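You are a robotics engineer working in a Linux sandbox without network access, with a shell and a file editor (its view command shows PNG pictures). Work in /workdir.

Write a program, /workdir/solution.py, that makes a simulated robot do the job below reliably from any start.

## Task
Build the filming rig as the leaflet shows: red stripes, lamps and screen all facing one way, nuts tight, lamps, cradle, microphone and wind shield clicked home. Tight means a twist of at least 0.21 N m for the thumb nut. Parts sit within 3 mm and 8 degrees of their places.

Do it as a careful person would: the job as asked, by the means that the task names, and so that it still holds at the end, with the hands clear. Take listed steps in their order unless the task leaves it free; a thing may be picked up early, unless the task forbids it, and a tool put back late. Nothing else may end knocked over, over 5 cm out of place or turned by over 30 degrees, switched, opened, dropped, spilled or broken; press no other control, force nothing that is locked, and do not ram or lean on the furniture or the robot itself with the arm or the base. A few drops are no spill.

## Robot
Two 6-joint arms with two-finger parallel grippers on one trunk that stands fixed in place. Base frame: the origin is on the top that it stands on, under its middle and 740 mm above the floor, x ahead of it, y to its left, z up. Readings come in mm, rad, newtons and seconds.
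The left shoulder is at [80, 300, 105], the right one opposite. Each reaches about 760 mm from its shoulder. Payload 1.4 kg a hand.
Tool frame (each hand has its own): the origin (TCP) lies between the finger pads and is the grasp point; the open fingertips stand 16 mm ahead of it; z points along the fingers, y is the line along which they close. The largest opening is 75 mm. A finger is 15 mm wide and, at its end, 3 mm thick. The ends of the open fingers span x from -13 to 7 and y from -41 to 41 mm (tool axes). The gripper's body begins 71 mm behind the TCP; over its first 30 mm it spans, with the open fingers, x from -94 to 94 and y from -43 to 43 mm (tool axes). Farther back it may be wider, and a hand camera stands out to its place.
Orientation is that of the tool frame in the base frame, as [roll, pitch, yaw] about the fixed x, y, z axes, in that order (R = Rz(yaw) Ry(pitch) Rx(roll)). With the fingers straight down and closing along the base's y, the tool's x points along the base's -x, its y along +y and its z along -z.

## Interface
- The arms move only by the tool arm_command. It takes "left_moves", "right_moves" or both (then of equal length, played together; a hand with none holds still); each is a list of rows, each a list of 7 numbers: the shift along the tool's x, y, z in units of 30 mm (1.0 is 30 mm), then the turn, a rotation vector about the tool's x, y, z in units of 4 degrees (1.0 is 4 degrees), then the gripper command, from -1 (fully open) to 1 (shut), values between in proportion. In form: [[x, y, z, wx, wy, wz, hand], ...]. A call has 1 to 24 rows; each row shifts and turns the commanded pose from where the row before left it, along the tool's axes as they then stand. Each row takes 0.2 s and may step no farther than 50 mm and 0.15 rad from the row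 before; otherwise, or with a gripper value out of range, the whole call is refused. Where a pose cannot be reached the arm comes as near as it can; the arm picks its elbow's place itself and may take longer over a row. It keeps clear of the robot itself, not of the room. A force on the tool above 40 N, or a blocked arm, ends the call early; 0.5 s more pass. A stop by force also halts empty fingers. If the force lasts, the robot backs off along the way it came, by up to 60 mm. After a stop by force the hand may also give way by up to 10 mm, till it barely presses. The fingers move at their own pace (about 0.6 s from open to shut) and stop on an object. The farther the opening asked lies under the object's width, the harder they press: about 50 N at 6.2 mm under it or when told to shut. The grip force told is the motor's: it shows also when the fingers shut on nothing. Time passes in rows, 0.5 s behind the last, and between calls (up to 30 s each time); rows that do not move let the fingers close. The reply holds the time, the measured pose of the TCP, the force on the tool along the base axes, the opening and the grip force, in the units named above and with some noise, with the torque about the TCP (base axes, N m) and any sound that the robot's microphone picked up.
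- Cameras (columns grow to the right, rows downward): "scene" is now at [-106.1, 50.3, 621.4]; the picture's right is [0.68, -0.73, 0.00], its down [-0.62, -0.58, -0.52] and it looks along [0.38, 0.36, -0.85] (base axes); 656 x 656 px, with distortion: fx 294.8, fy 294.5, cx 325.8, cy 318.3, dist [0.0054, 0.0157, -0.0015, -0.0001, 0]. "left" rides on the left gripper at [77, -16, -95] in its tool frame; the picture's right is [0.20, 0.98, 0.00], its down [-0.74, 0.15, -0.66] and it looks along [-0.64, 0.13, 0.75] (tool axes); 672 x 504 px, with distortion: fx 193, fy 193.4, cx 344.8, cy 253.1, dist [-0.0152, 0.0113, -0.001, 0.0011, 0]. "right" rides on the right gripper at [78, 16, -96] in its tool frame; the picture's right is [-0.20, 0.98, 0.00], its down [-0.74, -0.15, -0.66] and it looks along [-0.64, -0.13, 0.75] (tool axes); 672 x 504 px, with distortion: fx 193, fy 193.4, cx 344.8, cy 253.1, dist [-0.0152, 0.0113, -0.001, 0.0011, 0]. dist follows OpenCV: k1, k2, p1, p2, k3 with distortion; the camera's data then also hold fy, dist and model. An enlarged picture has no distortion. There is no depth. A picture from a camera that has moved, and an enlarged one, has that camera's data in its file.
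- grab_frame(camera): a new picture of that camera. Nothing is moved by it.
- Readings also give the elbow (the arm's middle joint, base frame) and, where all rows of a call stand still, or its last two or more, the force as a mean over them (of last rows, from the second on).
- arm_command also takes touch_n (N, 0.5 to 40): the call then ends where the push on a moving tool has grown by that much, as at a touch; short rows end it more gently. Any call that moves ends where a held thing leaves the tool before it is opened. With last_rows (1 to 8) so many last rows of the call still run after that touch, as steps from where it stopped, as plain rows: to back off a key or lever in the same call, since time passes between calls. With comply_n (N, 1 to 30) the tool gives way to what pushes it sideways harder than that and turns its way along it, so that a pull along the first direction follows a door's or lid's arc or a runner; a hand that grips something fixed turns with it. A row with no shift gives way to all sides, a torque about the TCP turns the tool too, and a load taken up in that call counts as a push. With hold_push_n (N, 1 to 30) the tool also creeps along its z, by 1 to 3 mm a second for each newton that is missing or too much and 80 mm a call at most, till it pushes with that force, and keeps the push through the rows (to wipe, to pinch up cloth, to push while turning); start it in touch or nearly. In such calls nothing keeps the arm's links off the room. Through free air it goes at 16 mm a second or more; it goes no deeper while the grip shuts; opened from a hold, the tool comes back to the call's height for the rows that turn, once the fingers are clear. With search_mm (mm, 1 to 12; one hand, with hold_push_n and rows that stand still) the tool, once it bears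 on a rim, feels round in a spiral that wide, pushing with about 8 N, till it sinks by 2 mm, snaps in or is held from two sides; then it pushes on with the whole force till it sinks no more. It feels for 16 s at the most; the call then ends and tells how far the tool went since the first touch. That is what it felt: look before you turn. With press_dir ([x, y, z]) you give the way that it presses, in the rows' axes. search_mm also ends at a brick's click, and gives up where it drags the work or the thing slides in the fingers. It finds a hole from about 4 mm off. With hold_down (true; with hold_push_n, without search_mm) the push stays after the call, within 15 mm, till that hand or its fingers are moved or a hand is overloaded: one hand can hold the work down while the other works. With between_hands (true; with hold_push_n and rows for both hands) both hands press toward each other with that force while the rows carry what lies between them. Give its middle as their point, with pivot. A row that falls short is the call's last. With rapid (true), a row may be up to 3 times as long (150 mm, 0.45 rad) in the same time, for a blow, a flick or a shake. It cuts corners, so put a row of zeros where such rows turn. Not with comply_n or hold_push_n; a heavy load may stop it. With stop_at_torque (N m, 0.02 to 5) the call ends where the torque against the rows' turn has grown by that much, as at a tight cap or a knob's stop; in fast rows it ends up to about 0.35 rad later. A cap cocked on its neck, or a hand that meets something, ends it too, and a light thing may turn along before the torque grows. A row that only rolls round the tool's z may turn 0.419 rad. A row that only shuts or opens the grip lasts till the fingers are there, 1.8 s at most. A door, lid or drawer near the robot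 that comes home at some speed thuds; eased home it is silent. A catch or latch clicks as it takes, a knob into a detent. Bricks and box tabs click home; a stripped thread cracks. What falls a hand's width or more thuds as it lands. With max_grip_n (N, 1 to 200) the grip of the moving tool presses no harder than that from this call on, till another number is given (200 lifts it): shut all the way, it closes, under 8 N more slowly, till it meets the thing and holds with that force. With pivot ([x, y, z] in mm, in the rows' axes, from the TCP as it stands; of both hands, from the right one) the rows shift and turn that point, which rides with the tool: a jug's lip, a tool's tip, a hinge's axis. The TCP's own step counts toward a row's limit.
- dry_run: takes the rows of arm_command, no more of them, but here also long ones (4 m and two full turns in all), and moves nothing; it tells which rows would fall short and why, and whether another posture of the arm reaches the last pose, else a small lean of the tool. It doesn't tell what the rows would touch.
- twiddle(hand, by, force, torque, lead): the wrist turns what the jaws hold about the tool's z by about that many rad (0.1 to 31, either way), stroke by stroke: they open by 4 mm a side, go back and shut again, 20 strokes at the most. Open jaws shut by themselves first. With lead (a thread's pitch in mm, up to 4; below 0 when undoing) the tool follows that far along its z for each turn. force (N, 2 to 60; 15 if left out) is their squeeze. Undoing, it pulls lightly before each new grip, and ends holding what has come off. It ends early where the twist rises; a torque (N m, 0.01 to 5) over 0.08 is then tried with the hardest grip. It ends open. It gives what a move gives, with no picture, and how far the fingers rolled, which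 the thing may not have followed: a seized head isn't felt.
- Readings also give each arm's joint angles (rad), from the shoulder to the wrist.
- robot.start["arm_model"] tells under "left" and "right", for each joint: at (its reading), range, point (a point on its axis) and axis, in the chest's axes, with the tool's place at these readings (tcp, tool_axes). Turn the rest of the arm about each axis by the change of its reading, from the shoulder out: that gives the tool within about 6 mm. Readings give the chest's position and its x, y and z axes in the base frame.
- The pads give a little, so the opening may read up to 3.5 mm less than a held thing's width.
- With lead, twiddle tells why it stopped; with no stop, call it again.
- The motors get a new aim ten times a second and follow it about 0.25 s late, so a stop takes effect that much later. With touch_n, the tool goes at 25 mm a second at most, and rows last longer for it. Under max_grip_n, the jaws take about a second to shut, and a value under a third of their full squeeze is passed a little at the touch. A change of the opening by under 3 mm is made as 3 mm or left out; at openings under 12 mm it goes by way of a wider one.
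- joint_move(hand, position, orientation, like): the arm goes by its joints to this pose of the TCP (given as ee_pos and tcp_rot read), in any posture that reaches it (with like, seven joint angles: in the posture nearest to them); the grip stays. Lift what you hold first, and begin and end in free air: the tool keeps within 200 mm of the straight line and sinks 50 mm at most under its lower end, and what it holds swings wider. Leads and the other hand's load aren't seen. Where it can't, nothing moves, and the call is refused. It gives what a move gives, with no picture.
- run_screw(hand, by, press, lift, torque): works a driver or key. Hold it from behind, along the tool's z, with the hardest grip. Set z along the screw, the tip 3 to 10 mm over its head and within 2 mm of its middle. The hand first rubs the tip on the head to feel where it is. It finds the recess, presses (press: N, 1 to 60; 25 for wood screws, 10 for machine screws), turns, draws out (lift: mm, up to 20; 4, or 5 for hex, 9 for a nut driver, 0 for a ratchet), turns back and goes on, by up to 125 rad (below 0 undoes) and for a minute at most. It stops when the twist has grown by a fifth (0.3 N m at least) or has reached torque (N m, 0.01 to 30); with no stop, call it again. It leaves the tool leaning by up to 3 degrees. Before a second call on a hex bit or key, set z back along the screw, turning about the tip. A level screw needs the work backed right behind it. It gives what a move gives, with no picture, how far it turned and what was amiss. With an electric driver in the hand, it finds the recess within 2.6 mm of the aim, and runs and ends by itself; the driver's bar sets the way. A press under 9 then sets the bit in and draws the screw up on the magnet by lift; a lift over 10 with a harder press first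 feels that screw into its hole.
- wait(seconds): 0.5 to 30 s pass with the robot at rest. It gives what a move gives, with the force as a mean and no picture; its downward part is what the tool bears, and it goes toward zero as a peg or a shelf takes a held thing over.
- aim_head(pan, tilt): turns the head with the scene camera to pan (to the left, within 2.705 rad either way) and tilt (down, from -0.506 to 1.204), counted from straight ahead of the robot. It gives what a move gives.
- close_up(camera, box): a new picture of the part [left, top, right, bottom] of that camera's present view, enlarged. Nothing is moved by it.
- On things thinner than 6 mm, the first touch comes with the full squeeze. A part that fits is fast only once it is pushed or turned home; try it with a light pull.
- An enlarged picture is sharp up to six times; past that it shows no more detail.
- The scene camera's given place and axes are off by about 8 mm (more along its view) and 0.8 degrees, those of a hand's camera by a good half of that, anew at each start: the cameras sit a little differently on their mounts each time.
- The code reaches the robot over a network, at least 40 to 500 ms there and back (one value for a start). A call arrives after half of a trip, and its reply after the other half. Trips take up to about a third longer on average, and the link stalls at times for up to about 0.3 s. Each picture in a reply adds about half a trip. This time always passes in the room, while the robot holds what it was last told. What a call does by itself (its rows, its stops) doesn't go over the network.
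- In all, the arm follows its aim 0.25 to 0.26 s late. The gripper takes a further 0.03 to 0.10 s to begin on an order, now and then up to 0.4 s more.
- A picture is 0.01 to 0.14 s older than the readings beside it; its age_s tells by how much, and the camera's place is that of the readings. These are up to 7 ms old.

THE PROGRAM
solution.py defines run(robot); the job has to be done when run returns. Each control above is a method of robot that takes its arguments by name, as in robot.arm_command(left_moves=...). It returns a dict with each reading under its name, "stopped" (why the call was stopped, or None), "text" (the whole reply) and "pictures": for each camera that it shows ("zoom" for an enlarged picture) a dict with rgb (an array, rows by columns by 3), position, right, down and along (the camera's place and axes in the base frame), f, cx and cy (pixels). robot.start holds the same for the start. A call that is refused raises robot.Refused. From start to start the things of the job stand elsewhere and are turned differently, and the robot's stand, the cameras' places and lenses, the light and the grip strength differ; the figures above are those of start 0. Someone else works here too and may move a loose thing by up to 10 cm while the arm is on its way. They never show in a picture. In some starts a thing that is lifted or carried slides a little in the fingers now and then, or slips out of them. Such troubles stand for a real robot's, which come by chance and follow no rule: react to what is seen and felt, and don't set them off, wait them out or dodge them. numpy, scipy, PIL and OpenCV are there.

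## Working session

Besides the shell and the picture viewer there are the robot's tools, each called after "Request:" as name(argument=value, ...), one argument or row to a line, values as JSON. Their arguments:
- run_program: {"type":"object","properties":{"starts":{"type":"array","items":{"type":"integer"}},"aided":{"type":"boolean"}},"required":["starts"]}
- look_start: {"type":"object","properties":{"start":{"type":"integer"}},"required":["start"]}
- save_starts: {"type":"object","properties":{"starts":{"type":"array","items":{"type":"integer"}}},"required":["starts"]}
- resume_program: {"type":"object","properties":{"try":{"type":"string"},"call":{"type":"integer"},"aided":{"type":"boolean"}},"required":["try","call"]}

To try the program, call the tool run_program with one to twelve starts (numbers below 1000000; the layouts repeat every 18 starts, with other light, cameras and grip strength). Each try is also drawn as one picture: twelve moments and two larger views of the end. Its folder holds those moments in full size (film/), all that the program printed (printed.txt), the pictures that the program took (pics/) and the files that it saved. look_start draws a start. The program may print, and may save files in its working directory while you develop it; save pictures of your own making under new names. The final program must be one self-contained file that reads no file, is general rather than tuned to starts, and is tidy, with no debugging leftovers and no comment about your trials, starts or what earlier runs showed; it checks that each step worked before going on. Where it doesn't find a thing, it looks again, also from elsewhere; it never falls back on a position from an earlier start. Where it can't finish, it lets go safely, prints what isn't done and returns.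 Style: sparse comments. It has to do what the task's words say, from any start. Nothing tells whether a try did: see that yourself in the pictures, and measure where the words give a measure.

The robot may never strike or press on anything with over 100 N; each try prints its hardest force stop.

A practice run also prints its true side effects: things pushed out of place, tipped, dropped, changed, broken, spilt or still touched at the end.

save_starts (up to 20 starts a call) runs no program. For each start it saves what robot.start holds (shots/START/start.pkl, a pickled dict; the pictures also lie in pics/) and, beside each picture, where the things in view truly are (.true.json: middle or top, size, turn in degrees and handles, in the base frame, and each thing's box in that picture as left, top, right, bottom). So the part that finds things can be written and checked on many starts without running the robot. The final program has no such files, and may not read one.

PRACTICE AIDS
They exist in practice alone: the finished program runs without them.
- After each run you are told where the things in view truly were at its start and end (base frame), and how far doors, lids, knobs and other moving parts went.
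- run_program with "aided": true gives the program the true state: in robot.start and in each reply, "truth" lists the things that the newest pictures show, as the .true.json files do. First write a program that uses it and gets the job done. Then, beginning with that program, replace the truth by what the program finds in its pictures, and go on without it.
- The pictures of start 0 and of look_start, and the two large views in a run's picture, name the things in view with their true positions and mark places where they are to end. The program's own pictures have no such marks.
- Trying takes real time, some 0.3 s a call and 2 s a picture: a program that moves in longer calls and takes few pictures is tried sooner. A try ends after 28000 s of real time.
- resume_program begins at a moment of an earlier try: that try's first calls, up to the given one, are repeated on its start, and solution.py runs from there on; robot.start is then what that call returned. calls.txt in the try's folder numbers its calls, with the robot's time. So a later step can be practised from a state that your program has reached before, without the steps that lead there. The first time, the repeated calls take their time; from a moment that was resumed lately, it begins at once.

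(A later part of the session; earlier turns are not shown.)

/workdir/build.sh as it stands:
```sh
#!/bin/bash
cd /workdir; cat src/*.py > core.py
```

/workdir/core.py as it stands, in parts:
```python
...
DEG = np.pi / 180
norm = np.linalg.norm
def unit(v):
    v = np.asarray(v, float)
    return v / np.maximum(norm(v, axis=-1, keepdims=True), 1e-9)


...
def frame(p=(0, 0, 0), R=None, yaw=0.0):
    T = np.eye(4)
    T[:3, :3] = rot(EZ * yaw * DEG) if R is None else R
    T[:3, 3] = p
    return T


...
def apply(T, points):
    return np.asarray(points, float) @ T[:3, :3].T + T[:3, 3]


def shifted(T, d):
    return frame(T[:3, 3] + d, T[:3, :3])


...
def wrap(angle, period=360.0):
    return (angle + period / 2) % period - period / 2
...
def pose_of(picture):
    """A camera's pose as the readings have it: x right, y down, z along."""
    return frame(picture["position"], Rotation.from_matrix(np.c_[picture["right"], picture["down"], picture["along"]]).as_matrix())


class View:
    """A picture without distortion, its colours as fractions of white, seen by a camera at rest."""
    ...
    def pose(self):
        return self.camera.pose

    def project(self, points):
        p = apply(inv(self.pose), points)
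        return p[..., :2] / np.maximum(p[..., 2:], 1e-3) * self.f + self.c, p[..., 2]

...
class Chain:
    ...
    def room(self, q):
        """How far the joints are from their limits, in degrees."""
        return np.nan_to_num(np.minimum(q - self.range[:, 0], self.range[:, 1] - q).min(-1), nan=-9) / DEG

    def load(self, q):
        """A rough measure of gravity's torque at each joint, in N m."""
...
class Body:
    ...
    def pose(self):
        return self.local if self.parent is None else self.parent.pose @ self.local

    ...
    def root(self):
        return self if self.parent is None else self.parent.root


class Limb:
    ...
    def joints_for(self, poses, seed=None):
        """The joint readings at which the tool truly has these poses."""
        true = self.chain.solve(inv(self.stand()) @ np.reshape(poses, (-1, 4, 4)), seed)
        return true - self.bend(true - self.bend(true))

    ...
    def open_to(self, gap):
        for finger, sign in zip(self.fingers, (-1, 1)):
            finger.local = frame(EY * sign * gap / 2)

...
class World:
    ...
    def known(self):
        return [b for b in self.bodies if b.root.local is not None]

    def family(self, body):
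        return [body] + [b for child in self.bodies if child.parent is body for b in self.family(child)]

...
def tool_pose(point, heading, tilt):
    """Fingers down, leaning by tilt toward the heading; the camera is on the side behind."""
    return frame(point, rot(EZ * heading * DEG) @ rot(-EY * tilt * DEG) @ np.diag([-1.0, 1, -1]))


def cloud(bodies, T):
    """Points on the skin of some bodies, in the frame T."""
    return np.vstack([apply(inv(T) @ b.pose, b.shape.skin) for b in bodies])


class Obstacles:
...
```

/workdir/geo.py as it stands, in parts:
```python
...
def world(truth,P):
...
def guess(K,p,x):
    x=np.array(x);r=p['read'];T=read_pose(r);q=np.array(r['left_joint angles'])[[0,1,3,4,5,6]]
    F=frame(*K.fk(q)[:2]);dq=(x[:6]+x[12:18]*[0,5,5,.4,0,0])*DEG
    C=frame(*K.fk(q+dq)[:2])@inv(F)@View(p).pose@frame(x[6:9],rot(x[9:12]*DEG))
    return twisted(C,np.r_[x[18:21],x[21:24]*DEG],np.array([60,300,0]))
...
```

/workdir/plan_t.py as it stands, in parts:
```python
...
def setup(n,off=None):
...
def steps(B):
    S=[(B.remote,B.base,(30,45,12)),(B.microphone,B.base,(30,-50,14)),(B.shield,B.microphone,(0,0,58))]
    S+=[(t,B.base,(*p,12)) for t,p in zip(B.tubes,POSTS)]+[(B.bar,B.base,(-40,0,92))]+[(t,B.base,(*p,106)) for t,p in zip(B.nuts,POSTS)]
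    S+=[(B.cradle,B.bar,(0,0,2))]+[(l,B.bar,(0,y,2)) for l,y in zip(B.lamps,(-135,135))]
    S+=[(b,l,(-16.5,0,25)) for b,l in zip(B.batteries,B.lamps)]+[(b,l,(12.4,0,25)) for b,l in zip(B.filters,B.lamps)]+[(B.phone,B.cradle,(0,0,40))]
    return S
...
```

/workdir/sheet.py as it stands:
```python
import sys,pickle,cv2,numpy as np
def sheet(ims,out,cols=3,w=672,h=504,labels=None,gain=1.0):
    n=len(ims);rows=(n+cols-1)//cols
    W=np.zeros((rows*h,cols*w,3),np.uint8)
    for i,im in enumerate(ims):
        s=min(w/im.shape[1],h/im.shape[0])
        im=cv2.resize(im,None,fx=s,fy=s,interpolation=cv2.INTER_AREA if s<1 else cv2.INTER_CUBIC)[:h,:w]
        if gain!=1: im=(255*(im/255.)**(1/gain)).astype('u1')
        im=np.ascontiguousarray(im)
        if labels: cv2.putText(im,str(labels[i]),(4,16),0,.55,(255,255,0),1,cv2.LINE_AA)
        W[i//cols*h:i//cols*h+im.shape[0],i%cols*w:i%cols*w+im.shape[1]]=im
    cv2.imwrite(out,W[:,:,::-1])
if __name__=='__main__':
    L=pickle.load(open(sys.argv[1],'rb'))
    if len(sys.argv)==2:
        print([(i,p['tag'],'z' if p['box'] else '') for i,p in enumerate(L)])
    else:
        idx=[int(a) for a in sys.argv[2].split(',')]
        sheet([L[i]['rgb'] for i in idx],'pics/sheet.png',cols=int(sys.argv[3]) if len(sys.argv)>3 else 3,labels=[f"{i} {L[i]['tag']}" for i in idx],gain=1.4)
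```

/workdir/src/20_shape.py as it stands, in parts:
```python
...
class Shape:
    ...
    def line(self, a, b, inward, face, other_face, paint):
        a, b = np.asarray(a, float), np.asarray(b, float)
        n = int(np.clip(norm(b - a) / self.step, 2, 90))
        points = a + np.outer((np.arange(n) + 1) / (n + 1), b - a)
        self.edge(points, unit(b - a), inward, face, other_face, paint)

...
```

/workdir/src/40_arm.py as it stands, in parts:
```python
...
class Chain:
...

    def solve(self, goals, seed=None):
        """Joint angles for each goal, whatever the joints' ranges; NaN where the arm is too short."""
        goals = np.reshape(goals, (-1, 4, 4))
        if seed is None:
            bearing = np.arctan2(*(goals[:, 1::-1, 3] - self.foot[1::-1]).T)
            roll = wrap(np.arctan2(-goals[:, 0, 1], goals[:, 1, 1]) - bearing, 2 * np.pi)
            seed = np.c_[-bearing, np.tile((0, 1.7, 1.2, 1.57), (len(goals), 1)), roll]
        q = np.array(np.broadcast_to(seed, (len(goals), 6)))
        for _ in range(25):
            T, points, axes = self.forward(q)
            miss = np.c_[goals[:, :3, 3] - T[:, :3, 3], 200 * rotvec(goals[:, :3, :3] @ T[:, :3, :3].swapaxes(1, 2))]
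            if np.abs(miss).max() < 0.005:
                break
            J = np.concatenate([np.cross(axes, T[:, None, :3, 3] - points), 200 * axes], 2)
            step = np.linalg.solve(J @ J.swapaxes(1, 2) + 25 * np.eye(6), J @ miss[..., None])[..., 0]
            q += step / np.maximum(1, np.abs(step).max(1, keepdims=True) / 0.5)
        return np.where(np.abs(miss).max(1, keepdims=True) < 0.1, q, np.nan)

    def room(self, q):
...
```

View /workdir/pics/sheet.png

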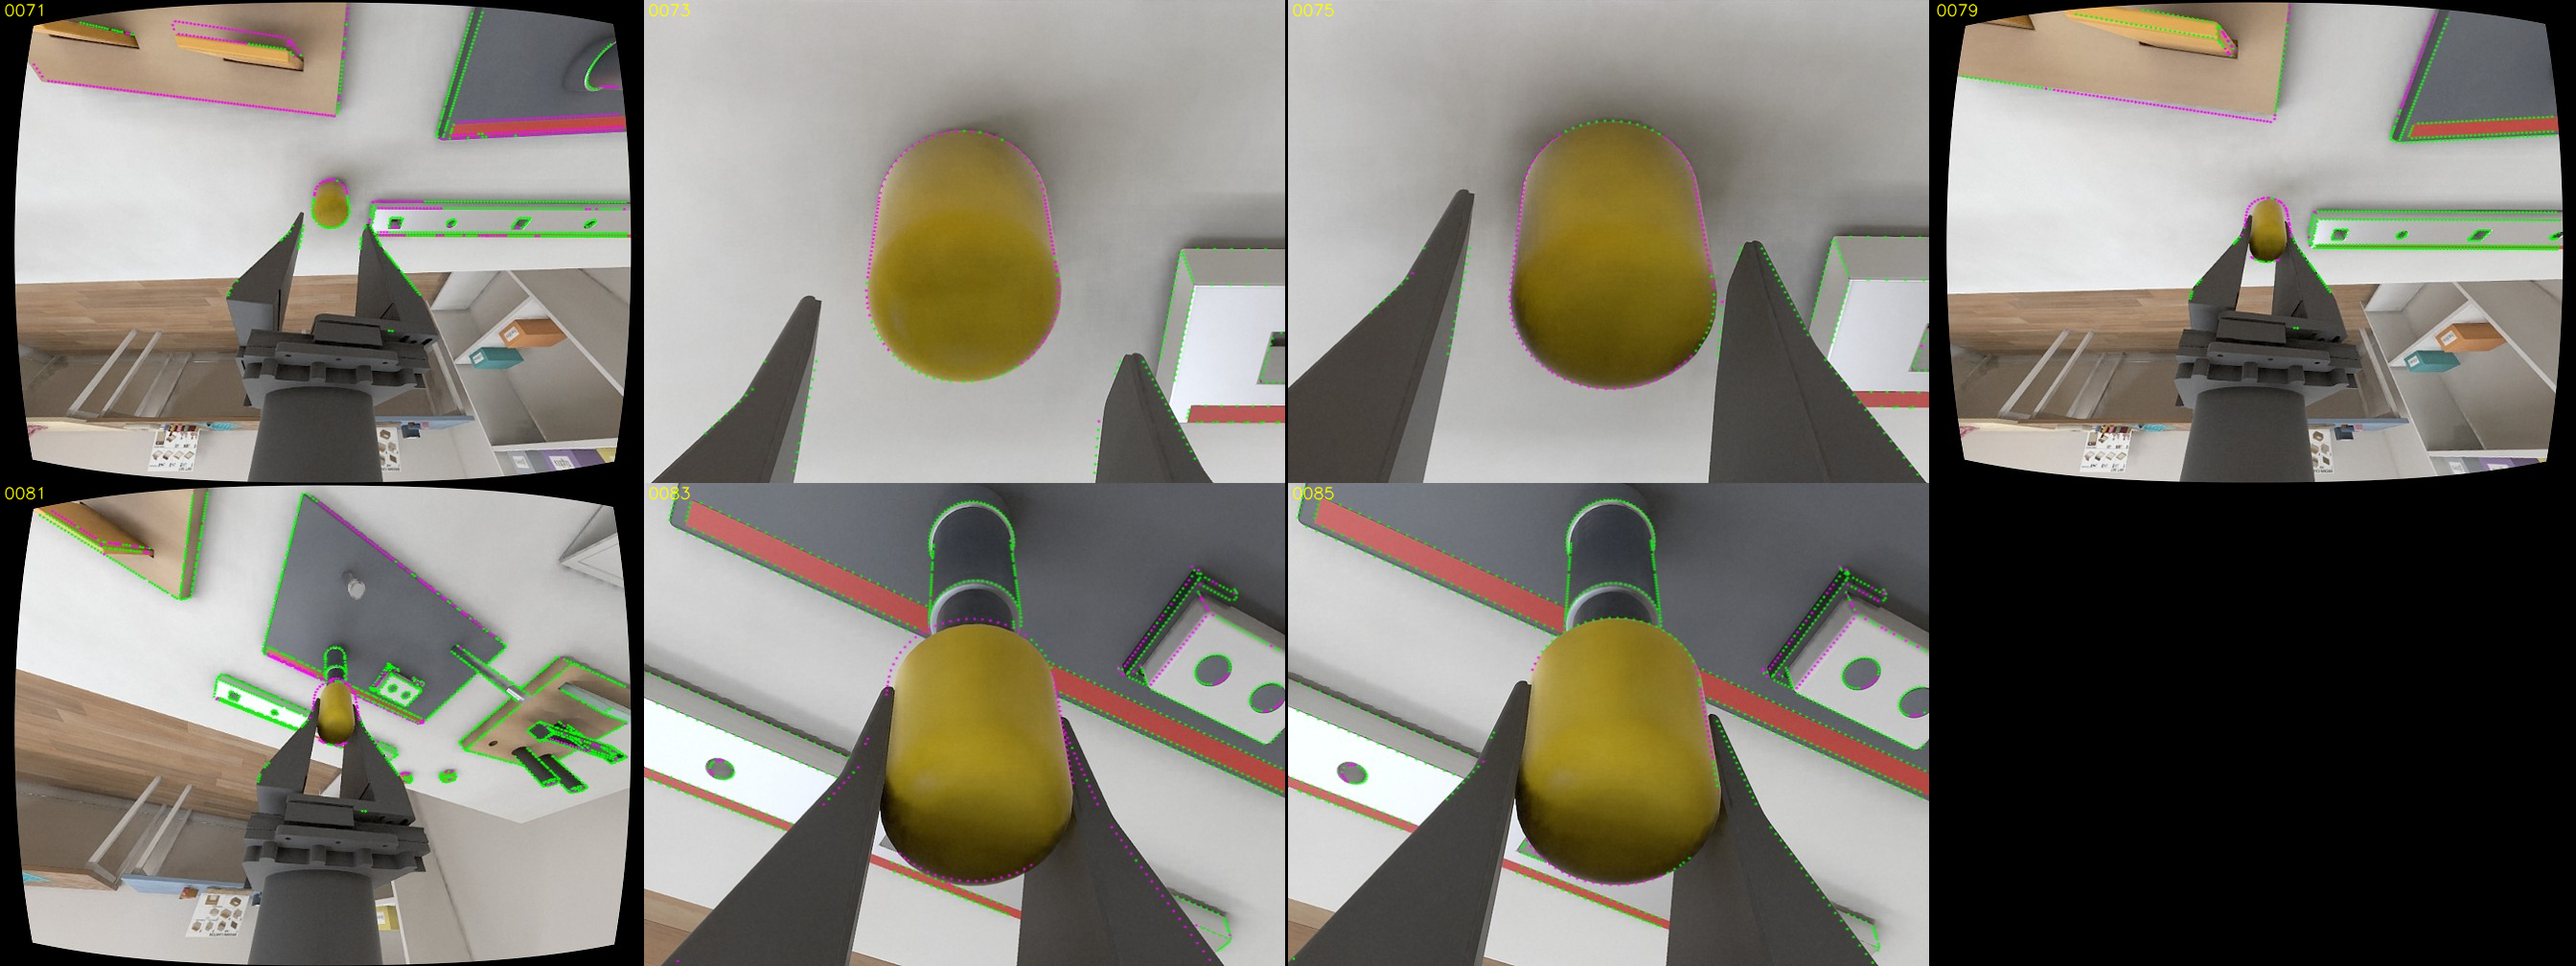

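```bash
cd /workdir; cat > t13.py <<'E'
from plan_t import *
for n in (2,4):
  B=setup(n); S=steps(B)
  for b,par,at in S[:-1]: b.parent,b.local=par,frame((at[0],at[1],34) if b.kind=='battery' else at)
  a=B.right; seat=B.cradle.pose@frame((0,0,40))
  hand=B.world.family(a.tool); obs=Obstacles([b for b in B.world.known() if b.root.kind!='tool' and b is not B.phone])
  a.open_to(18); pts=cloud(hand,a.pose)
  print('start',n,seat[:3,3])
  for j4 in (-5,5):
   a.errors=a.errors*0; a.errors[0]=np.array([0,0,0,j4,0,0])*DEG
   for z in (62,52):
    for y in (-62,-45,-20,0,20,45):
      row=''
      for tilt in range(10,80,5):
        T=seat@tool_pose((0,y,z),90,tilt)
        q=a.joints_for([T,shifted(T,25*EZ)]); room=a.chain.room(q).min()
        row+=f' {room:4.0f}/{obs.gap(apply(T,pts)):3.0f}'
      print(j4,z,f'{y:4d}',row)
E
python3 t13.py
```

```text
start 2 [200. 300. 134.]
-5 62  -62  -516/ 20 -516/ 20 -516/ 20 -516/ 20 -516/ 20 -516/ 20 -516/ 20   19/ 20   35/ 20 -178/ 20 -176/ 17 -176/ 14 -177/ 10 -181/  5
-5 62  -45  -516/ 15 -516/ 16 -516/ 16 -516/ 16 -516/ 16 -516/ 16 -516/ 16 -516/ 17 -516/ 14 -191/  8 -182/  0 -181/ -3 -182/ -7 -185/ -7
-5 62  -20  -516/ 12 -516/ 13 -516/ 13 -516/ 13 -516/ 13 -516/ 14 -516/ 14 -516/ 14 -516/  3 -516/ -5 -196/ -5 -189/ -7 -189/ -9 -191/-10
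-5 62    0  -516/ 12 -516/ 13 -516/ 13 -516/ 13 -516/ 13 -516/ 14 -516/ 14 -516/ 14 -516/  3 -516/ -6 -516/ -6 -199/ -7 -196/ -9 -196/ -9
-5 62   20  -516/ 12 -516/ 13 -516/ 13 -516/ 13 -516/ 13 -516/ 14 -516/ 14 -516/ 14 -516/  3 -516/ -5 -516/ -5 -516/ -6 -205/ -7 -203/ -8
-5 62   45  -516/ 18 -516/ 18 -516/ 19 -516/ 20 -516/ 20 -516/ 20 -516/ 20 -516/ 20 -516/ 16 -516/ 10 -516/ 10 -516/ -0 -516/ -1 -217/ -1
-5 52  -62  -516/ 20 -516/ 20 -516/ 20 -516/ 20 -516/ 20 -516/ 20 -516/ 20   25/ 20   38/ 20 -176/ 19 -175/ 17 -175/ 14 -178/ 10 -181/  5
-5 52  -45  -516/  7 -516/  7 -516/  7 -516/  8 -516/  8 -516/  8 -516/  8 -516/  8 -516/  8 -185/  2 -180/  0 -180/ -3 -182/ -7 -185/ -7
-5 52  -20  -516/  2 -516/  3 -516/  3 -516/  3 -516/  4 -516/  4 -516/  4 -516/  4 -516/ -5 -516/ -5 -192/ -7 -188/ -8 -188/-10 -191/-10
-5 52    0  -516/  2 -516/  3 -516/  3 -516/  3 -516/  4 -516/  4 -516/  4 -516/  4 -516/ -6 -516/ -6 -516/ -7 -197/ -8 -195/-10 -196/ -9
-5 52   20  -516/  2 -516/  3 -516/  3 -516/  3 -516/  4 -516/  4 -516/  4 -516/  4 -516/ -3 -516/ -5 -516/ -6 -516/ -7 -203/ -8 -202/ -8
-5 52   45  -516/ 12 -516/ 13 -516/ 14 -516/ 15 -516/ 16 -516/ 17 -516/ 17 -516/ 17 -516/ 10 -516/  8 -516/  1 -516/ -1 -516/ -1 -214/ -4
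5 62  -62  -516/ 20 -516/ 20 -516/ 20 -516/ 20 -516/ 20 -516/ 20 -516/ 20   26/ 20   45/ 20 -168/ 20 -166/ 17 -166/ 14 -167/ 10 -171/  5
5 62  -45  -516/ 15 -516/ 16 -516/ 16 -516/ 16 -516/ 16 -516/ 16 -516/ 16 -516/ 17 -516/ 14 -181/  8 -172/  0 -171/ -3 -172/ -7 -175/ -7
5 62  -20  -516/ 12 -516/ 13 -516/ 13 -516/ 13 -516/ 13 -516/ 14 -516/ 14 -516/ 14 -516/  3 -516/ -5 -186/ -5 -179/ -7 -179/ -9 -181/-10
5 62    0  -516/ 12 -516/ 13 -516/ 13 -516/ 13 -516/ 13 -516/ 14 -516/ 14 -516/ 14 -516/  3 -516/ -6 -516/ -6 -189/ -7 -186/ -9 -186/ -9
5 62   20  -516/ 12 -516/ 13 -516/ 13 -516/ 13 -516/ 13 -516/ 14 -516/ 14 -516/ 14 -516/  3 -516/ -5 -516/ -5 -516/ -6 -195/ -7 -193/ -8
5 62   45  -516/ 18 -516/ 18 -516/ 19 -516/ 20 -516/ 20 -516/ 20 -516/ 20 -516/ 20 -516/ 16 -516/ 10 -516/ 10 -516/ -0 -516/ -1 -207/ -1
5 52  -62  -516/ 20 -516/ 20 -516/ 20 -516/ 20 -516/ 20 -516/ 20 -516/ 20   34/ 20   48/ 20 -166/ 19 -165/ 17 -165/ 14 -168/ 10 -171/  5
5 52  -45  -516/  7 -516/  7 -516/  7 -516/  8 -516/  8 -516/  8 -516/  8 -516/  8 -516/  8 -175/  2 -170/  0 -170/ -3 -172/ -7 -175/ -7
5 52  -20  -516/  2 -516/  3 -516/  3 -516/  3 -516/  4 -516/  4 -516/  4 -516/  4 -516/ -5 -516/ -5 -182/ -7 -178/ -8 -178/-10 -181/-10
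5 52    0  -516/  2 -516/  3 -516/  3 -516/  3 -516/  4 -516/  4 -516/  4 -516/  4 -516/ -6 -516/ -6 -516/ -7 -187/ -8 -185/-10 -186/ -9
5 52   20  -516/  2 -516/  3 -516/  3 -516/  3 -516/  4 -516/  4 -516/  4 -516/  4 -516/ -3 -516/ -5 -516/ -6 -516/ -7 -193/ -8 -192/ -8
5 52   45  -516/ 12 -516/ 13 -516/ 14 -516/ 15 -516/ 16 -516/ 17 -516/ 17 -516/ 17 -516/ 10 -516/  8 -516/  1 -516/ -1 -516/ -1 -204/ -4
start 4 [200. 350. 134.]
-5 62  -62  -516/ 20 -516/ 20 -516/ 20 -516/ 20 -516/ 20 -516/ 20 -516/ 20 -516/ 20 -516/ 20 -516/ 20 -516/ 20 -193/ 20 -191/ 20 -193/ 15
-5 62  -45  -516/ 15 -516/ 16 -516/ 16 -516/ 16 -516/ 16 -516/ 16 -516/ 16 -516/ 17 -516/ 17 -516/ 16 -516/ 11 -206/  8 -198/  4 -198/ -1
-5 62  -20  -516/ 12 -516/ 13 -516/ 13 -516/ 13 -516/ 13 -516/ 14 -516/ 14 -516/ 14 -516/  4 -516/ -1 -516/ -4 -516/ -5 -516/ -8 -207/ -8
-5 62    0  -516/ 12 -516/ 13 -516/ 13 -516/ 13 -516/ 13 -516/ 14 -516/ 14 -516/ 14 -516/  4 -516/ -4 -516/ -5 -516/ -7 -516/ -8 -516/ -8
-5 62   20  -516/ 12 -516/ 13 -516/ 13 -516/ 13 -516/ 13 -516/ 14 -516/ 14 -516/ 14 -516/  4 -516/ -5 -516/ -5 -516/ -7 -516/ -7 -516/ -8
-5 62   45  -516/ 18 -516/ 18 -516/ 19 -516/ 20 -516/ 20 -516/ 20 -516/ 20 -516/ 18 -516/  6 -516/  6 -516/  3 -516/  2 -516/ -1 -516/ -0
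-5 52  -62  -516/ 20 -516/ 20 -516/ 20 -516/ 20 -516/ 20 -516/ 20 -516/ 20 -516/ 20 -516/ 20 -516/ 20 -516/ 20 -191/ 19 -191/ 15 -193/ 11
-5 52  -45  -516/  7 -516/  7 -516/  7 -516/  8 -516/  8 -516/  8 -516/  8 -516/  8 -516/  8 -516/  9 -516/  9 -200/  8 -197/  4 -198/ -1
-5 52  -20  -516/  2 -516/  3 -516/  3 -516/  3 -516/  4 -516/  4 -516/  4 -516/  4 -516/  0 -516/ -3 -516/ -4 -516/ -8 -210/ -8 -206/ -8
-5 52    0  -516/  2 -516/  3 -516/  3 -516/  3 -516/  4 -516/  4 -516/  4 -516/  4 -516/ -4 -516/ -4 -516/ -6 -516/ -8 -516/ -8 -218/ -8
-5 52   20  -516/  2 -516/  3 -516/  3 -516/  3 -516/  4 -516/  4 -516/  4 -516/  4 -516/ -5 -516/ -5 -516/ -6 -516/ -7 -516/ -8 -516/ -8
-5 52   45  -516/ 12 -516/ 13 -516/ 14 -516/ 15 -516/ 16 -516/ 17 -516/ 17 -516/  9 -516/  5 -516/  3 -516/  3 -516/ -1 -516/ -1 -516/ -1
5 62  -62  -516/ 20 -516/ 20 -516/ 20 -516/ 20 -516/ 20 -516/ 20 -516/ 20 -516/ 20 -516/ 20 -516/ 20 -516/ 20 -183/ 20 -181/ 20 -183/ 15
5 62  -45  -516/ 15 -516/ 16 -516/ 16 -516/ 16 -516/ 16 -516/ 16 -516/ 16 -516/ 17 -516/ 17 -516/ 16 -516/ 11 -196/  8 -188/  4 -188/ -1
5 62  -20  -516/ 12 -516/ 13 -516/ 13 -516/ 13 -516/ 13 -516/ 14 -516/ 14 -516/ 14 -516/  4 -516/ -1 -516/ -4 -516/ -5 -516/ -8 -197/ -8
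5 62    0  -516/ 12 -516/ 13 -516/ 13 -516/ 13 -516/ 13 -516/ 14 -516/ 14 -516/ 14 -516/  4 -516/ -4 -516/ -5 -516/ -7 -516/ -8 -516/ -8
5 62   20  -516/ 12 -516/ 13 -516/ 13 -516/ 13 -516/ 13 -516/ 14 -516/ 14 -516/ 14 -516/  4 -516/ -5 -516/ -5 -516/ -7 -516/ -7 -516/ -8
5 62   45  -516/ 18 -516/ 18 -516/ 19 -516/ 20 -516/ 20 -516/ 20 -516/ 20 -516/ 18 -516/  6 -516/  6 -516/  3 -516/  2 -516/ -1 -516/ -0
5 52  -62  -516/ 20 -516/ 20 -516/ 20 -516/ 20 -516/ 20 -516/ 20 -516/ 20 -516/ 20 -516/ 20 -516/ 20 -516/ 20 -181/ 19 -181/ 15 -183/ 11
5 52  -45  -516/  7 -516/  7 -516/  7 -516/  8 -516/  8 -516/  8 -516/  8 -516/  8 -516/  8 -516/  9 -516/  9 -190/  8 -187/  4 -188/ -1
5 52  -20  -516/  2 -516/  3 -516/  3 -516/  3 -516/  4 -516/  4 -516/  4 -516/  4 -516/  0 -516/ -3 -516/ -4 -516/ -8 -200/ -8 -196/ -8
5 52    0  -516/  2 -516/  3 -516/  3 -516/  3 -516/  4 -516/  4 -516/  4 -516/  4 -516/ -4 -516/ -4 -516/ -6 -516/ -8 -516/ -8 -208/ -8
5 52   20  -516/  2 -516/  3 -516/  3 -516/  3 -516/  4 -516/  4 -516/  4 -516/  4 -516/ -5 -516/ -5 -516/ -6 -516/ -7 -516/ -8 -516/ -8
5 52   45  -516/ 12 -516/ 13 -516/ 14 -516/ 15 -516/ 16 -516/ 17 -516/ 17 -516/  9 -516/  5 -516/  3 -516/  3 -516/ -1 -516/ -1 -516/ -1
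```

```bash
cd /workdir; python3 - <<'E'
p='src/40_arm.py'; s=open(p).read()
s=s.replace('''            q += step / np.maximum(1, np.abs(step).max(1, keepdims=True) / 0.5)
''','''            q += step / np.maximum(1, np.abs(step).max(1, keepdims=True) / 0.5)
            q[:, 2] = np.maximum(q[:, 2], 0.1)
''')
open(p,'w').write(s)
E
./build.sh; sed -i 's/for y in (-62,-45,-20,0,20,45)/for y in (-66,-58,-50,-40)/; s/range(10,80,5)/range(40,90,5)/; s/for j4 in (-5,5)/for j4 in (0,)/' t13.py; python3 t13.py; python3 - <<'E'
import sys; sys.path.insert(0,'/workdir')
from plan_t import *
B=setup(2); a=B.right; print(a.chain.point,a.chain.axis,a.chain.at,a.chain.tool)
for y,t in ((240,50),(240,60),(290,65),(290,75)):
    print(y,t,a.joints_for(tool_pose((200,y,196),90,t))/DEG)
E
```

```text
start 2 [200. 300. 134.]
0 62  -66  -516/ 20   26/ 20   41/ 20 -171/ 20 -169/ 20 -170/ 18 -172/ 14 -175/  9 -179/  3 -184/ -1
0 62  -58  -516/ 20   18/ 20 -516/ 20 -175/ 17 -172/ 13 -172/ 10 -173/  6 -177/  1 -181/ -5 -186/ -4
0 62  -50  -516/ 19 -516/ 19 -516/ 18 -180/ 11 -175/  5 -174/  2 -176/ -2 -179/ -7 -183/ -7 -188/ -8
0 62  -40  -516/ 15 -516/ 15 -516/ 10 -516/  5 -179/ -3 -177/ -7 -178/ -7 -181/ -8 -185/ -9 -190/-10
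0 52  -66  -516/ 20   31/ 20   44/ 20 -170/ 20 -169/ 20 -169/ 18 -172/ 14 -175/  9 -180/  3 -185/  1
0 52  -58  -516/ 17   28/ 18   43/ 18 -173/ 15 -171/ 13 -172/ 10 -174/  6 -177/  1 -181/ -3 -187/ -3
0 52  -50  -516/ 11   19/ 11 -516/ 11 -177/  7 -174/  5 -174/  2 -175/ -2 -179/ -7 -183/ -5 -188/ -6
0 52  -40  -516/  6 -516/  7 -516/  6 -184/ -2 -177/ -5 -177/ -7 -178/ -7 -181/ -8 -185/ -9 -190/ -8
start 4 [200. 350. 134.]
0 62  -66  -516/ 20 -516/ 20 -516/ 20 -516/ 20 -516/ 20 -186/ 20 -185/ 20 -187/ 19 -190/ 13 -195/  7
0 62  -58  -516/ 20 -516/ 20 -516/ 20 -516/ 20 -516/ 20 -189/ 20 -188/ 17 -189/ 11 -192/  5 -197/  4
0 62  -50  -516/ 19 -516/ 19 -516/ 19 -516/ 20 -516/ 16 -194/ 13 -191/  9 -191/  3 -194/ -1 -199/ -1
0 62  -40  -516/ 15 -516/ 15 -516/ 15 -516/ 12 -516/  6 -516/  3 -195/ -1 -195/ -1 -197/ -5 -201/ -6
0 52  -66  -516/ 20 -516/ 20 -516/ 20 -516/ 20 -190/ 20 -185/ 18 -185/ 14 -187/ 11 -191/  6 -195/  2
0 52  -58  -516/ 17 -516/ 18 -516/ 18 -516/ 17 -516/ 17 -188/ 18 -187/ 17 -189/ 11 -193/  7 -197/  0
0 52  -50  -516/ 11 -516/ 11 -516/ 11 -516/ 11 -516/ 12 -192/ 13 -190/  9 -191/  3 -195/  4 -199/ -5
0 52  -40  -516/  6 -516/  7 -516/  6 -516/  6 -516/  6 -200/  3 -194/ -1 -194/ -1 -197/ -2 -201/ -5
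[[  59.9 -300.1   64.2]
 [  79.9 -299.9  105.1]
 [ 198.2 -299.1  341.2]
 [ 449.8 -297.2  358. ]
 [ 487.1 -296.9  282.8]
 [ 446.5 -297.   248.7]] [[ 0.    0.    1.  ]
 [-0.01  1.    0.  ]
 [-0.01  1.    0.  ]
 [-0.01  1.    0.  ]
 [-1.   -0.01  0.03]
 [-0.03  0.01 -1.  ]] [0.01 0.46 1.28 1.43 1.56 0.01] [[  -1.     -0.     -0.03  398.6 ]
 [  -0.      1.      0.01 -296.3 ]
 [   0.03    0.01   -1.    119.1 ]
 [   0.      0.      0.      1.  ]]
240 50 [[ 72.38  32.42  58.17  40.78  76.59 -11.54]]
240 60 [[-108.52  -81.61   62.62  257.65  105.96 -189.51]]
290 65 [[-107.01  -79.08   49.5   273.58  105.36 -187.37]]
290 75 [[-107.63  -91.78   69.79  276.29  107.   -184.7 ]]
```

```bash
cd /workdir; python3 - <<'E'
import sys; sys.path.insert(0,'/workdir')
from plan_t import *
B=setup(2); a=B.left; print(a.chain.point,a.chain.axis,a.chain.at,a.chain.tool,a.chain.range/DEG,B.right.chain.range/DEG)
for p,h,t in (((300,500,100),0,0),((300,500,100),40,0),((300,300,100),40,0),((200,300,100),0,0),((300,300,100),0,0),((400,300,100),0,0),((500,300,100),0,0),((600,300,100),0,40),((700,300,200),0,70)):
    print(p,h,t,a.joints_for(tool_pose(p,h,t))/DEG)
E
```

```text
[[ 59.9 299.9  64.2]
 [ 79.9 299.7 105.1]
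 [193.5 299.  343.4]
 [445.8 297.3 341.2]
 [484.4 297.1 266.8]
 [444.5 297.1 231.9]] [[ 0.    0.   -1.  ]
 [ 0.01  1.    0.  ]
 [ 0.01  1.    0.  ]
 [ 0.01  1.    0.  ]
 [ 1.   -0.01 -0.01]
 [ 0.01  0.01  1.  ]] [0.01 0.45 1.37 1.33 1.56 0.01] [[ -1.     0.    -0.01 399.  ]
 [  0.     1.    -0.01 296.2 ]
 [  0.01  -0.01  -1.   101.4 ]
 [  0.     0.     0.     1.  ]] [[-148.  173.]
 [ -88.  118.]
 [   2.  175.]
 [ -88.   88.]
 [   2.  178.]
 [-118.  118.]] [[-148.  173.]
 [ -88.  118.]
 [   2.  175.]
 [ -88.   88.]
 [   2.  178.]
 [-118.  118.]]
(300, 500, 100) 0 0 [[-35.15  16.69  91.09  72.22  90.   -35.16]]
(300, 500, 100) 40 0 [[-39.82  18.72  88.42  72.87  90.     0.17]]
(300, 300, 100) 40 0 [[ -5.9    1.02 109.29  69.7   90.    34.09]]
(200, 300, 100) 0 0 [[ -0.01 -19.42 126.31  73.12  90.    -0.02]]
(300, 300, 100) 0 0 [[ -0.01   2.92 107.32  69.76  90.    -0.02]]
(400, 300, 100) 0 0 [[-0.01 25.07 79.59 75.34 90.   -0.02]]
(500, 300, 100) 0 0 [[nan nan nan nan nan nan]]
(600, 300, 100) 0 40 [[-0.   33.92 72.53 33.55 90.   -0.01]]
(700, 300, 200) 0 70 [[-0.   36.52 65.83  7.65 90.   -0.01]]
```

```bash
cd /workdir; python3 - <<'E'
p='src/40_arm.py'; s=open(p).read()
a=s.index("        if seed is None:"); b=s.index("        for _ in range(25):")
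s=s[:a]+'''        q = np.array(np.broadcast_to(self.guess(goals) if seed is None else seed, (len(goals), 6)))
'''+s[b:]
s=s.replace('''    def solve(self''','''    def guess(self, goals):
        """Rough joint angles, with the elbow up."""
        wrist = goals[:, :3] @ (-44, 0, -165, 1) - self.foot
        bearing, reach = np.arctan2(wrist[:, 1], wrist[:, 0]), norm(wrist[:, :2], axis=1)
        roll = wrap(np.arctan2(-goals[:, 0, 1], goals[:, 1, 1]) - bearing, 2 * np.pi)
        tilt = np.arctan2((goals[:, :2, 2] * unit(wrist[:, :2])).sum(1), -goals[:, 2, 2])
        shoulder, elbow, mirror = (reach - 335) / 270, 1.85 - (reach - 335) / 240, np.sign(self.axis[0, 2])
        return np.c_[mirror * bearing, shoulder, elbow, np.pi - tilt - shoulder - elbow, 0 * roll + np.pi / 2, -mirror * roll]

    def solve(self''')
s=s.replace("(reach - 335) / 270, 1.85 - (reach - 335) / 240","(reach - 275) / 270, 1.85 - (reach - 285) / 240")
open(p,'w').write(s)
E
./build.sh; python3 t13.py
```

```text
start 2 [200. 300. 134.]
0 62  -66  -516/ 20   26/ 20   41/ 20   52/ 20   63/ 20   71/ 18   70/ 14   69/  9   67/  3   57/ -1
0 62  -58  -516/ 20   18/ 20   39/ 20   51/ 17   62/ 13   71/ 10   70/  6   69/  1   67/ -5   57/ -4
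0 62  -50  -516/ 19 -516/ 19   37/ 18   50/ 11   62/  5   71/  2   70/ -2   69/ -7   68/ -7   58/ -8
0 62  -40  -516/ 15 -516/ 15   32/ 10   49/  5   60/ -3   71/ -7   71/ -7   70/ -8   69/ -9   58/-10
0 52  -66  -516/ 20   31/ 20   44/ 20   55/ 20   65/ 20   71/ 18   70/ 14   69/  9   65/  3   54/  1
0 52  -58  -516/ 17   28/ 18   43/ 18   54/ 15   65/ 13   71/ 10   70/  6   69/  1   65/ -3   55/ -3
0 52  -50  -516/ 11   19/ 11   41/ 11   53/  7   64/  5   71/  2   70/ -2   69/ -7   66/ -5   56/ -6
0 52  -40  -516/  6 -516/  7   38/  6   51/ -2   63/ -5   72/ -7   71/ -7   70/ -8   66/ -9   56/ -8
start 4 [200. 350. 134.]
0 62  -66  -516/ 20 -516/ 20 -516/ 20   35/ 20   52/ 20   63/ 20   72/ 20   71/ 19   70/ 13   60/  7
0 62  -58  -516/ 20 -516/ 20 -516/ 20   27/ 20   47/ 20   60/ 20   69/ 17   71/ 11   70/  5   61/  4
0 62  -50  -516/ 19 -516/ 19 -516/ 19 -516/ 20   43/ 16   56/ 13   66/  9   71/  3   71/ -1   62/ -1
0 62  -40  -516/ 15 -516/ 15 -516/ 15 -516/ 12   35/  6   51/  3   62/ -1   71/ -1   71/ -5   63/ -6
0 52  -66  -516/ 20 -516/ 20 -516/ 20   41/ 20   55/ 20   66/ 18   72/ 14   71/ 11   68/  6   58/  2
0 52  -58  -516/ 17 -516/ 18 -516/ 18   34/ 17   51/ 17   63/ 18   72/ 17   71/ 11   69/  7   59/  0
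0 52  -50  -516/ 11 -516/ 11 -516/ 11   25/ 11   47/ 12   59/ 13   69/  9   71/  3   70/  4   60/ -5
0 52  -40  -516/  6 -516/  7 -516/  6 -516/  6   40/  6   55/  3   65/ -1   72/ -1   71/ -2   61/ -5
```

```bash
cd /workdir; grep -rh "STOP" runs/*/dev.txt runs/*/printed.txt 2>/dev/null | sed 's/^ *\[[0-9]*\] //; s/row [0-9]*/row N/' | sort | uniq -c | sort -rn | head; python3 - <<'E'
import pickle
s,log=pickle.load(open('/workdir/runs/020_start0/log.pkl','rb'))
print(log[1][2]['text'][:1500].split('truth')[0][-900:])
print([k for k in log[1][2] if k!='truth'])
E
```

```text
      2 STOP the twist at the wrist rose to the torque asked for
      1 STOP stopped in row N (left hand): the torque grew by the amount asked; the commanded pose is now the measured one
      1 STOP stopped in row N (left hand): the held thing left the tool; the commanded pose is now the measured one
      1 STOP stopped in row N (left hand): the force on the tool changed by as much as was asked; the commanded pose now lies on the row's line, as far along as the tool got
time_s: 609.7
left_ee_pos: [196.4, 322.9, 129.5]
left_tcp_rot: [3.067, -0.086, -2.608]
left_force: [0.9, 1.5, -0.3]
left_torque: [-0.15, 0.01, -0.03]
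left_finger_gap: 28.6
left_grasp_force: 24.5
left_joint angles: [-0.213, -0.257, 0.0, 2.053, 1.452, 1.614, 0.321]
left_elbow: [14.0, 290.1, 360.0]
right_ee_pos: [398.3, -296.4, 118.8]
right_tcp_rot: [3.136, -0.033, 3.14]
right_force: [0.1, -0.1, -0.3]
right_torque: [0.0, -0.01, 0.0]
right_finger_gap: 75.0
right_grasp_force: 0.2
right_joint angles: [0.007, 0.464, 0.0, 1.281, 1.429, 1.566, 0.009]
right_elbow: [197.8, -298.8, 341.0]
left joints allow a turn about the tool's z of: [2.094, -1.396]
chest position: [0.0, -0.0, 105.0]
chest axes: [[1.0, 0.0, 0.0], [0.0, 1.0, 0.0], [0.0, 0.0, 1.0]]
head pan, tilt: [0.75, 1.021]
stopped in row 8 (left hand): the torque grew by the amount asked; the commanded pose is now the measured one
['stopped', 'text', 'time_s', 'left_ee_pos', 'left_tcp_rot', 'left_force', 'left_torque', 'left_finger_gap', 'left_grasp_force', 'left_joint angles', 'left_elbow', 'right_ee_pos', 'right_tcp_rot', 'right_force', 'right_torque', 'right_finger_gap', 'right_grasp_force', 'right_joint angles', 'right_elbow', "left joints allow a turn about the tool's z of", 'chest position', 'chest axes', 'head pan, tilt', 'stopped in row 8 (left hand)', 'pictures']
```

```bash
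cd /workdir; python3 - <<'E'
import cv2,pickle
from sheet import sheet
sheet([pickle.load(open(f'shots/{n}/start.pkl','rb'))['pictures']['scene']['rgb'][60:560,0:560] for n in (0,2,4,7,9,11,14,17)],'pics/sheet.png',cols=4,labels=[str(n) for n in (0,2,4,7,9,11,14,17)])
E
grep -n -i leaf *.py | head
```

```text
t2.py:7:    # virtual camera, upright, facing leaflet plane
t2.py:22:    cv2.imwrite(f'pics/leaf{tag}.png',np.clip(out[:,:,::-1]*1.5,0,255).astype('u1'))
```

View /workdir/pics/sheet.png

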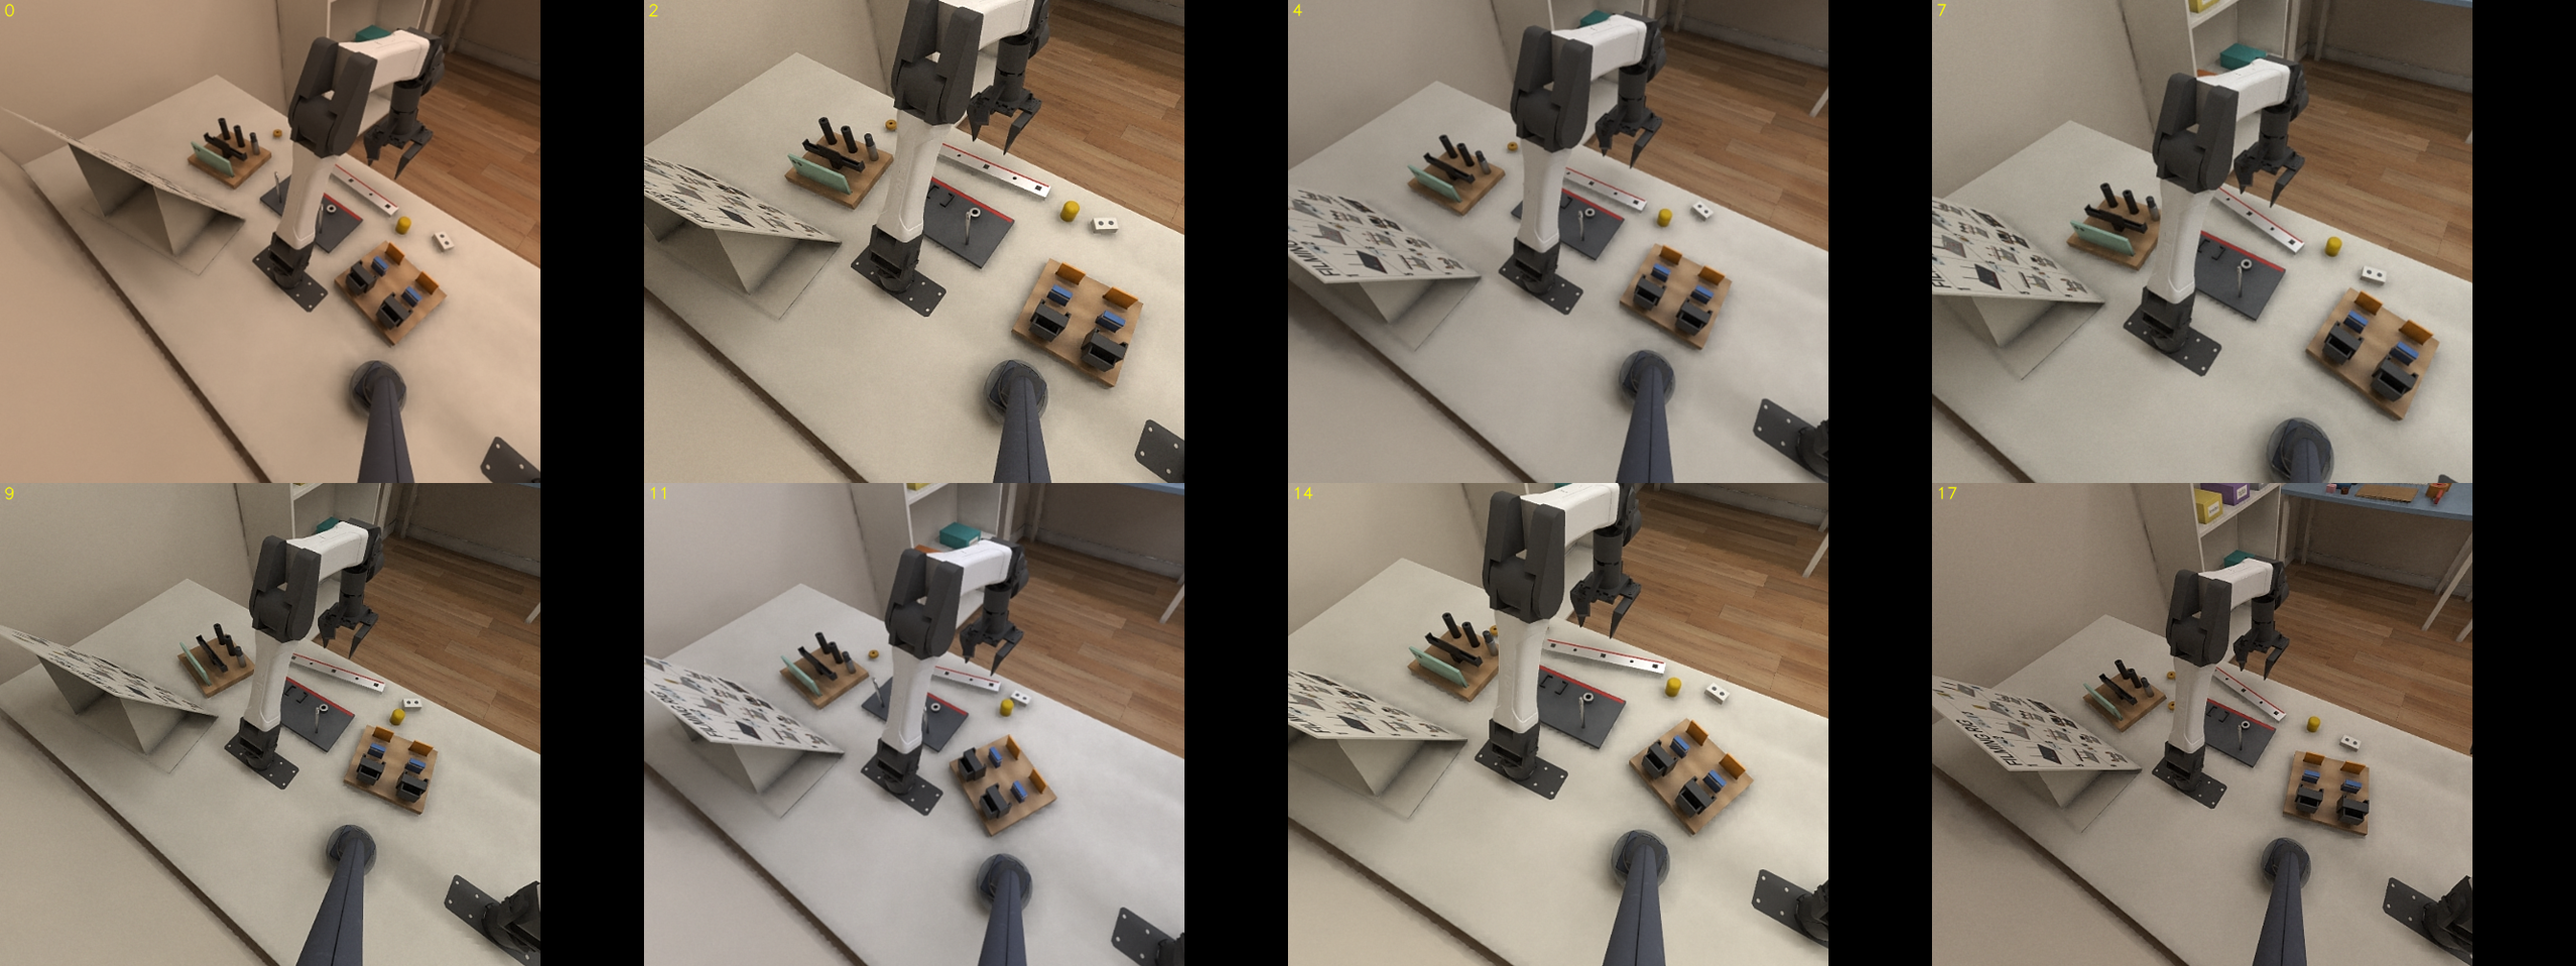

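```bash
cd /workdir; python3 - <<'E'
import sys; sys.path.insert(0,'/workdir')
from dev import *
from sheet import sheet
ims=[]
for n in (0,2,7,14):
    p=pickle.load(open(f'shots/{n}/start.pkl','rb'))['pictures']['scene']
    class C: pose=pose_of(p)
    v=View(p,C,255); x,y=np.meshgrid(np.arange(-250,550,1.),np.arange(900,-150,-1.))
    uv,_=v.project(np.dstack([x,y,0*x])); im=(cv2.remap(v.rgb,uv.astype('f4'),None,cv2.INTER_LINEAR)*255).clip(0,255).astype('u1')
    for g in range(-200,550,100): cv2.line(im,(g+250,0),(g+250,1050),(255,0,0) if g==0 else (0,120,255),1)
    for g in range(-100,900,100): cv2.line(im,(0,900-g),(800,900-g),(255,0,0) if g==0 else (0,120,255),1)
    ims.append(cv2.resize(im,None,fx=.75,fy=.75,interpolation=cv2.INTER_AREA)); print(n,p['position'])
cv2.imwrite('pics/sheet.png',np.hstack(ims)[:,:,::-1])
E
```

```text
0 [-106.1   50.3  621.4]
2 [-100.5   38.9  618.8]
7 [-91.   39.1 627.4]
14 [-97.1  32.8 618.5]
```

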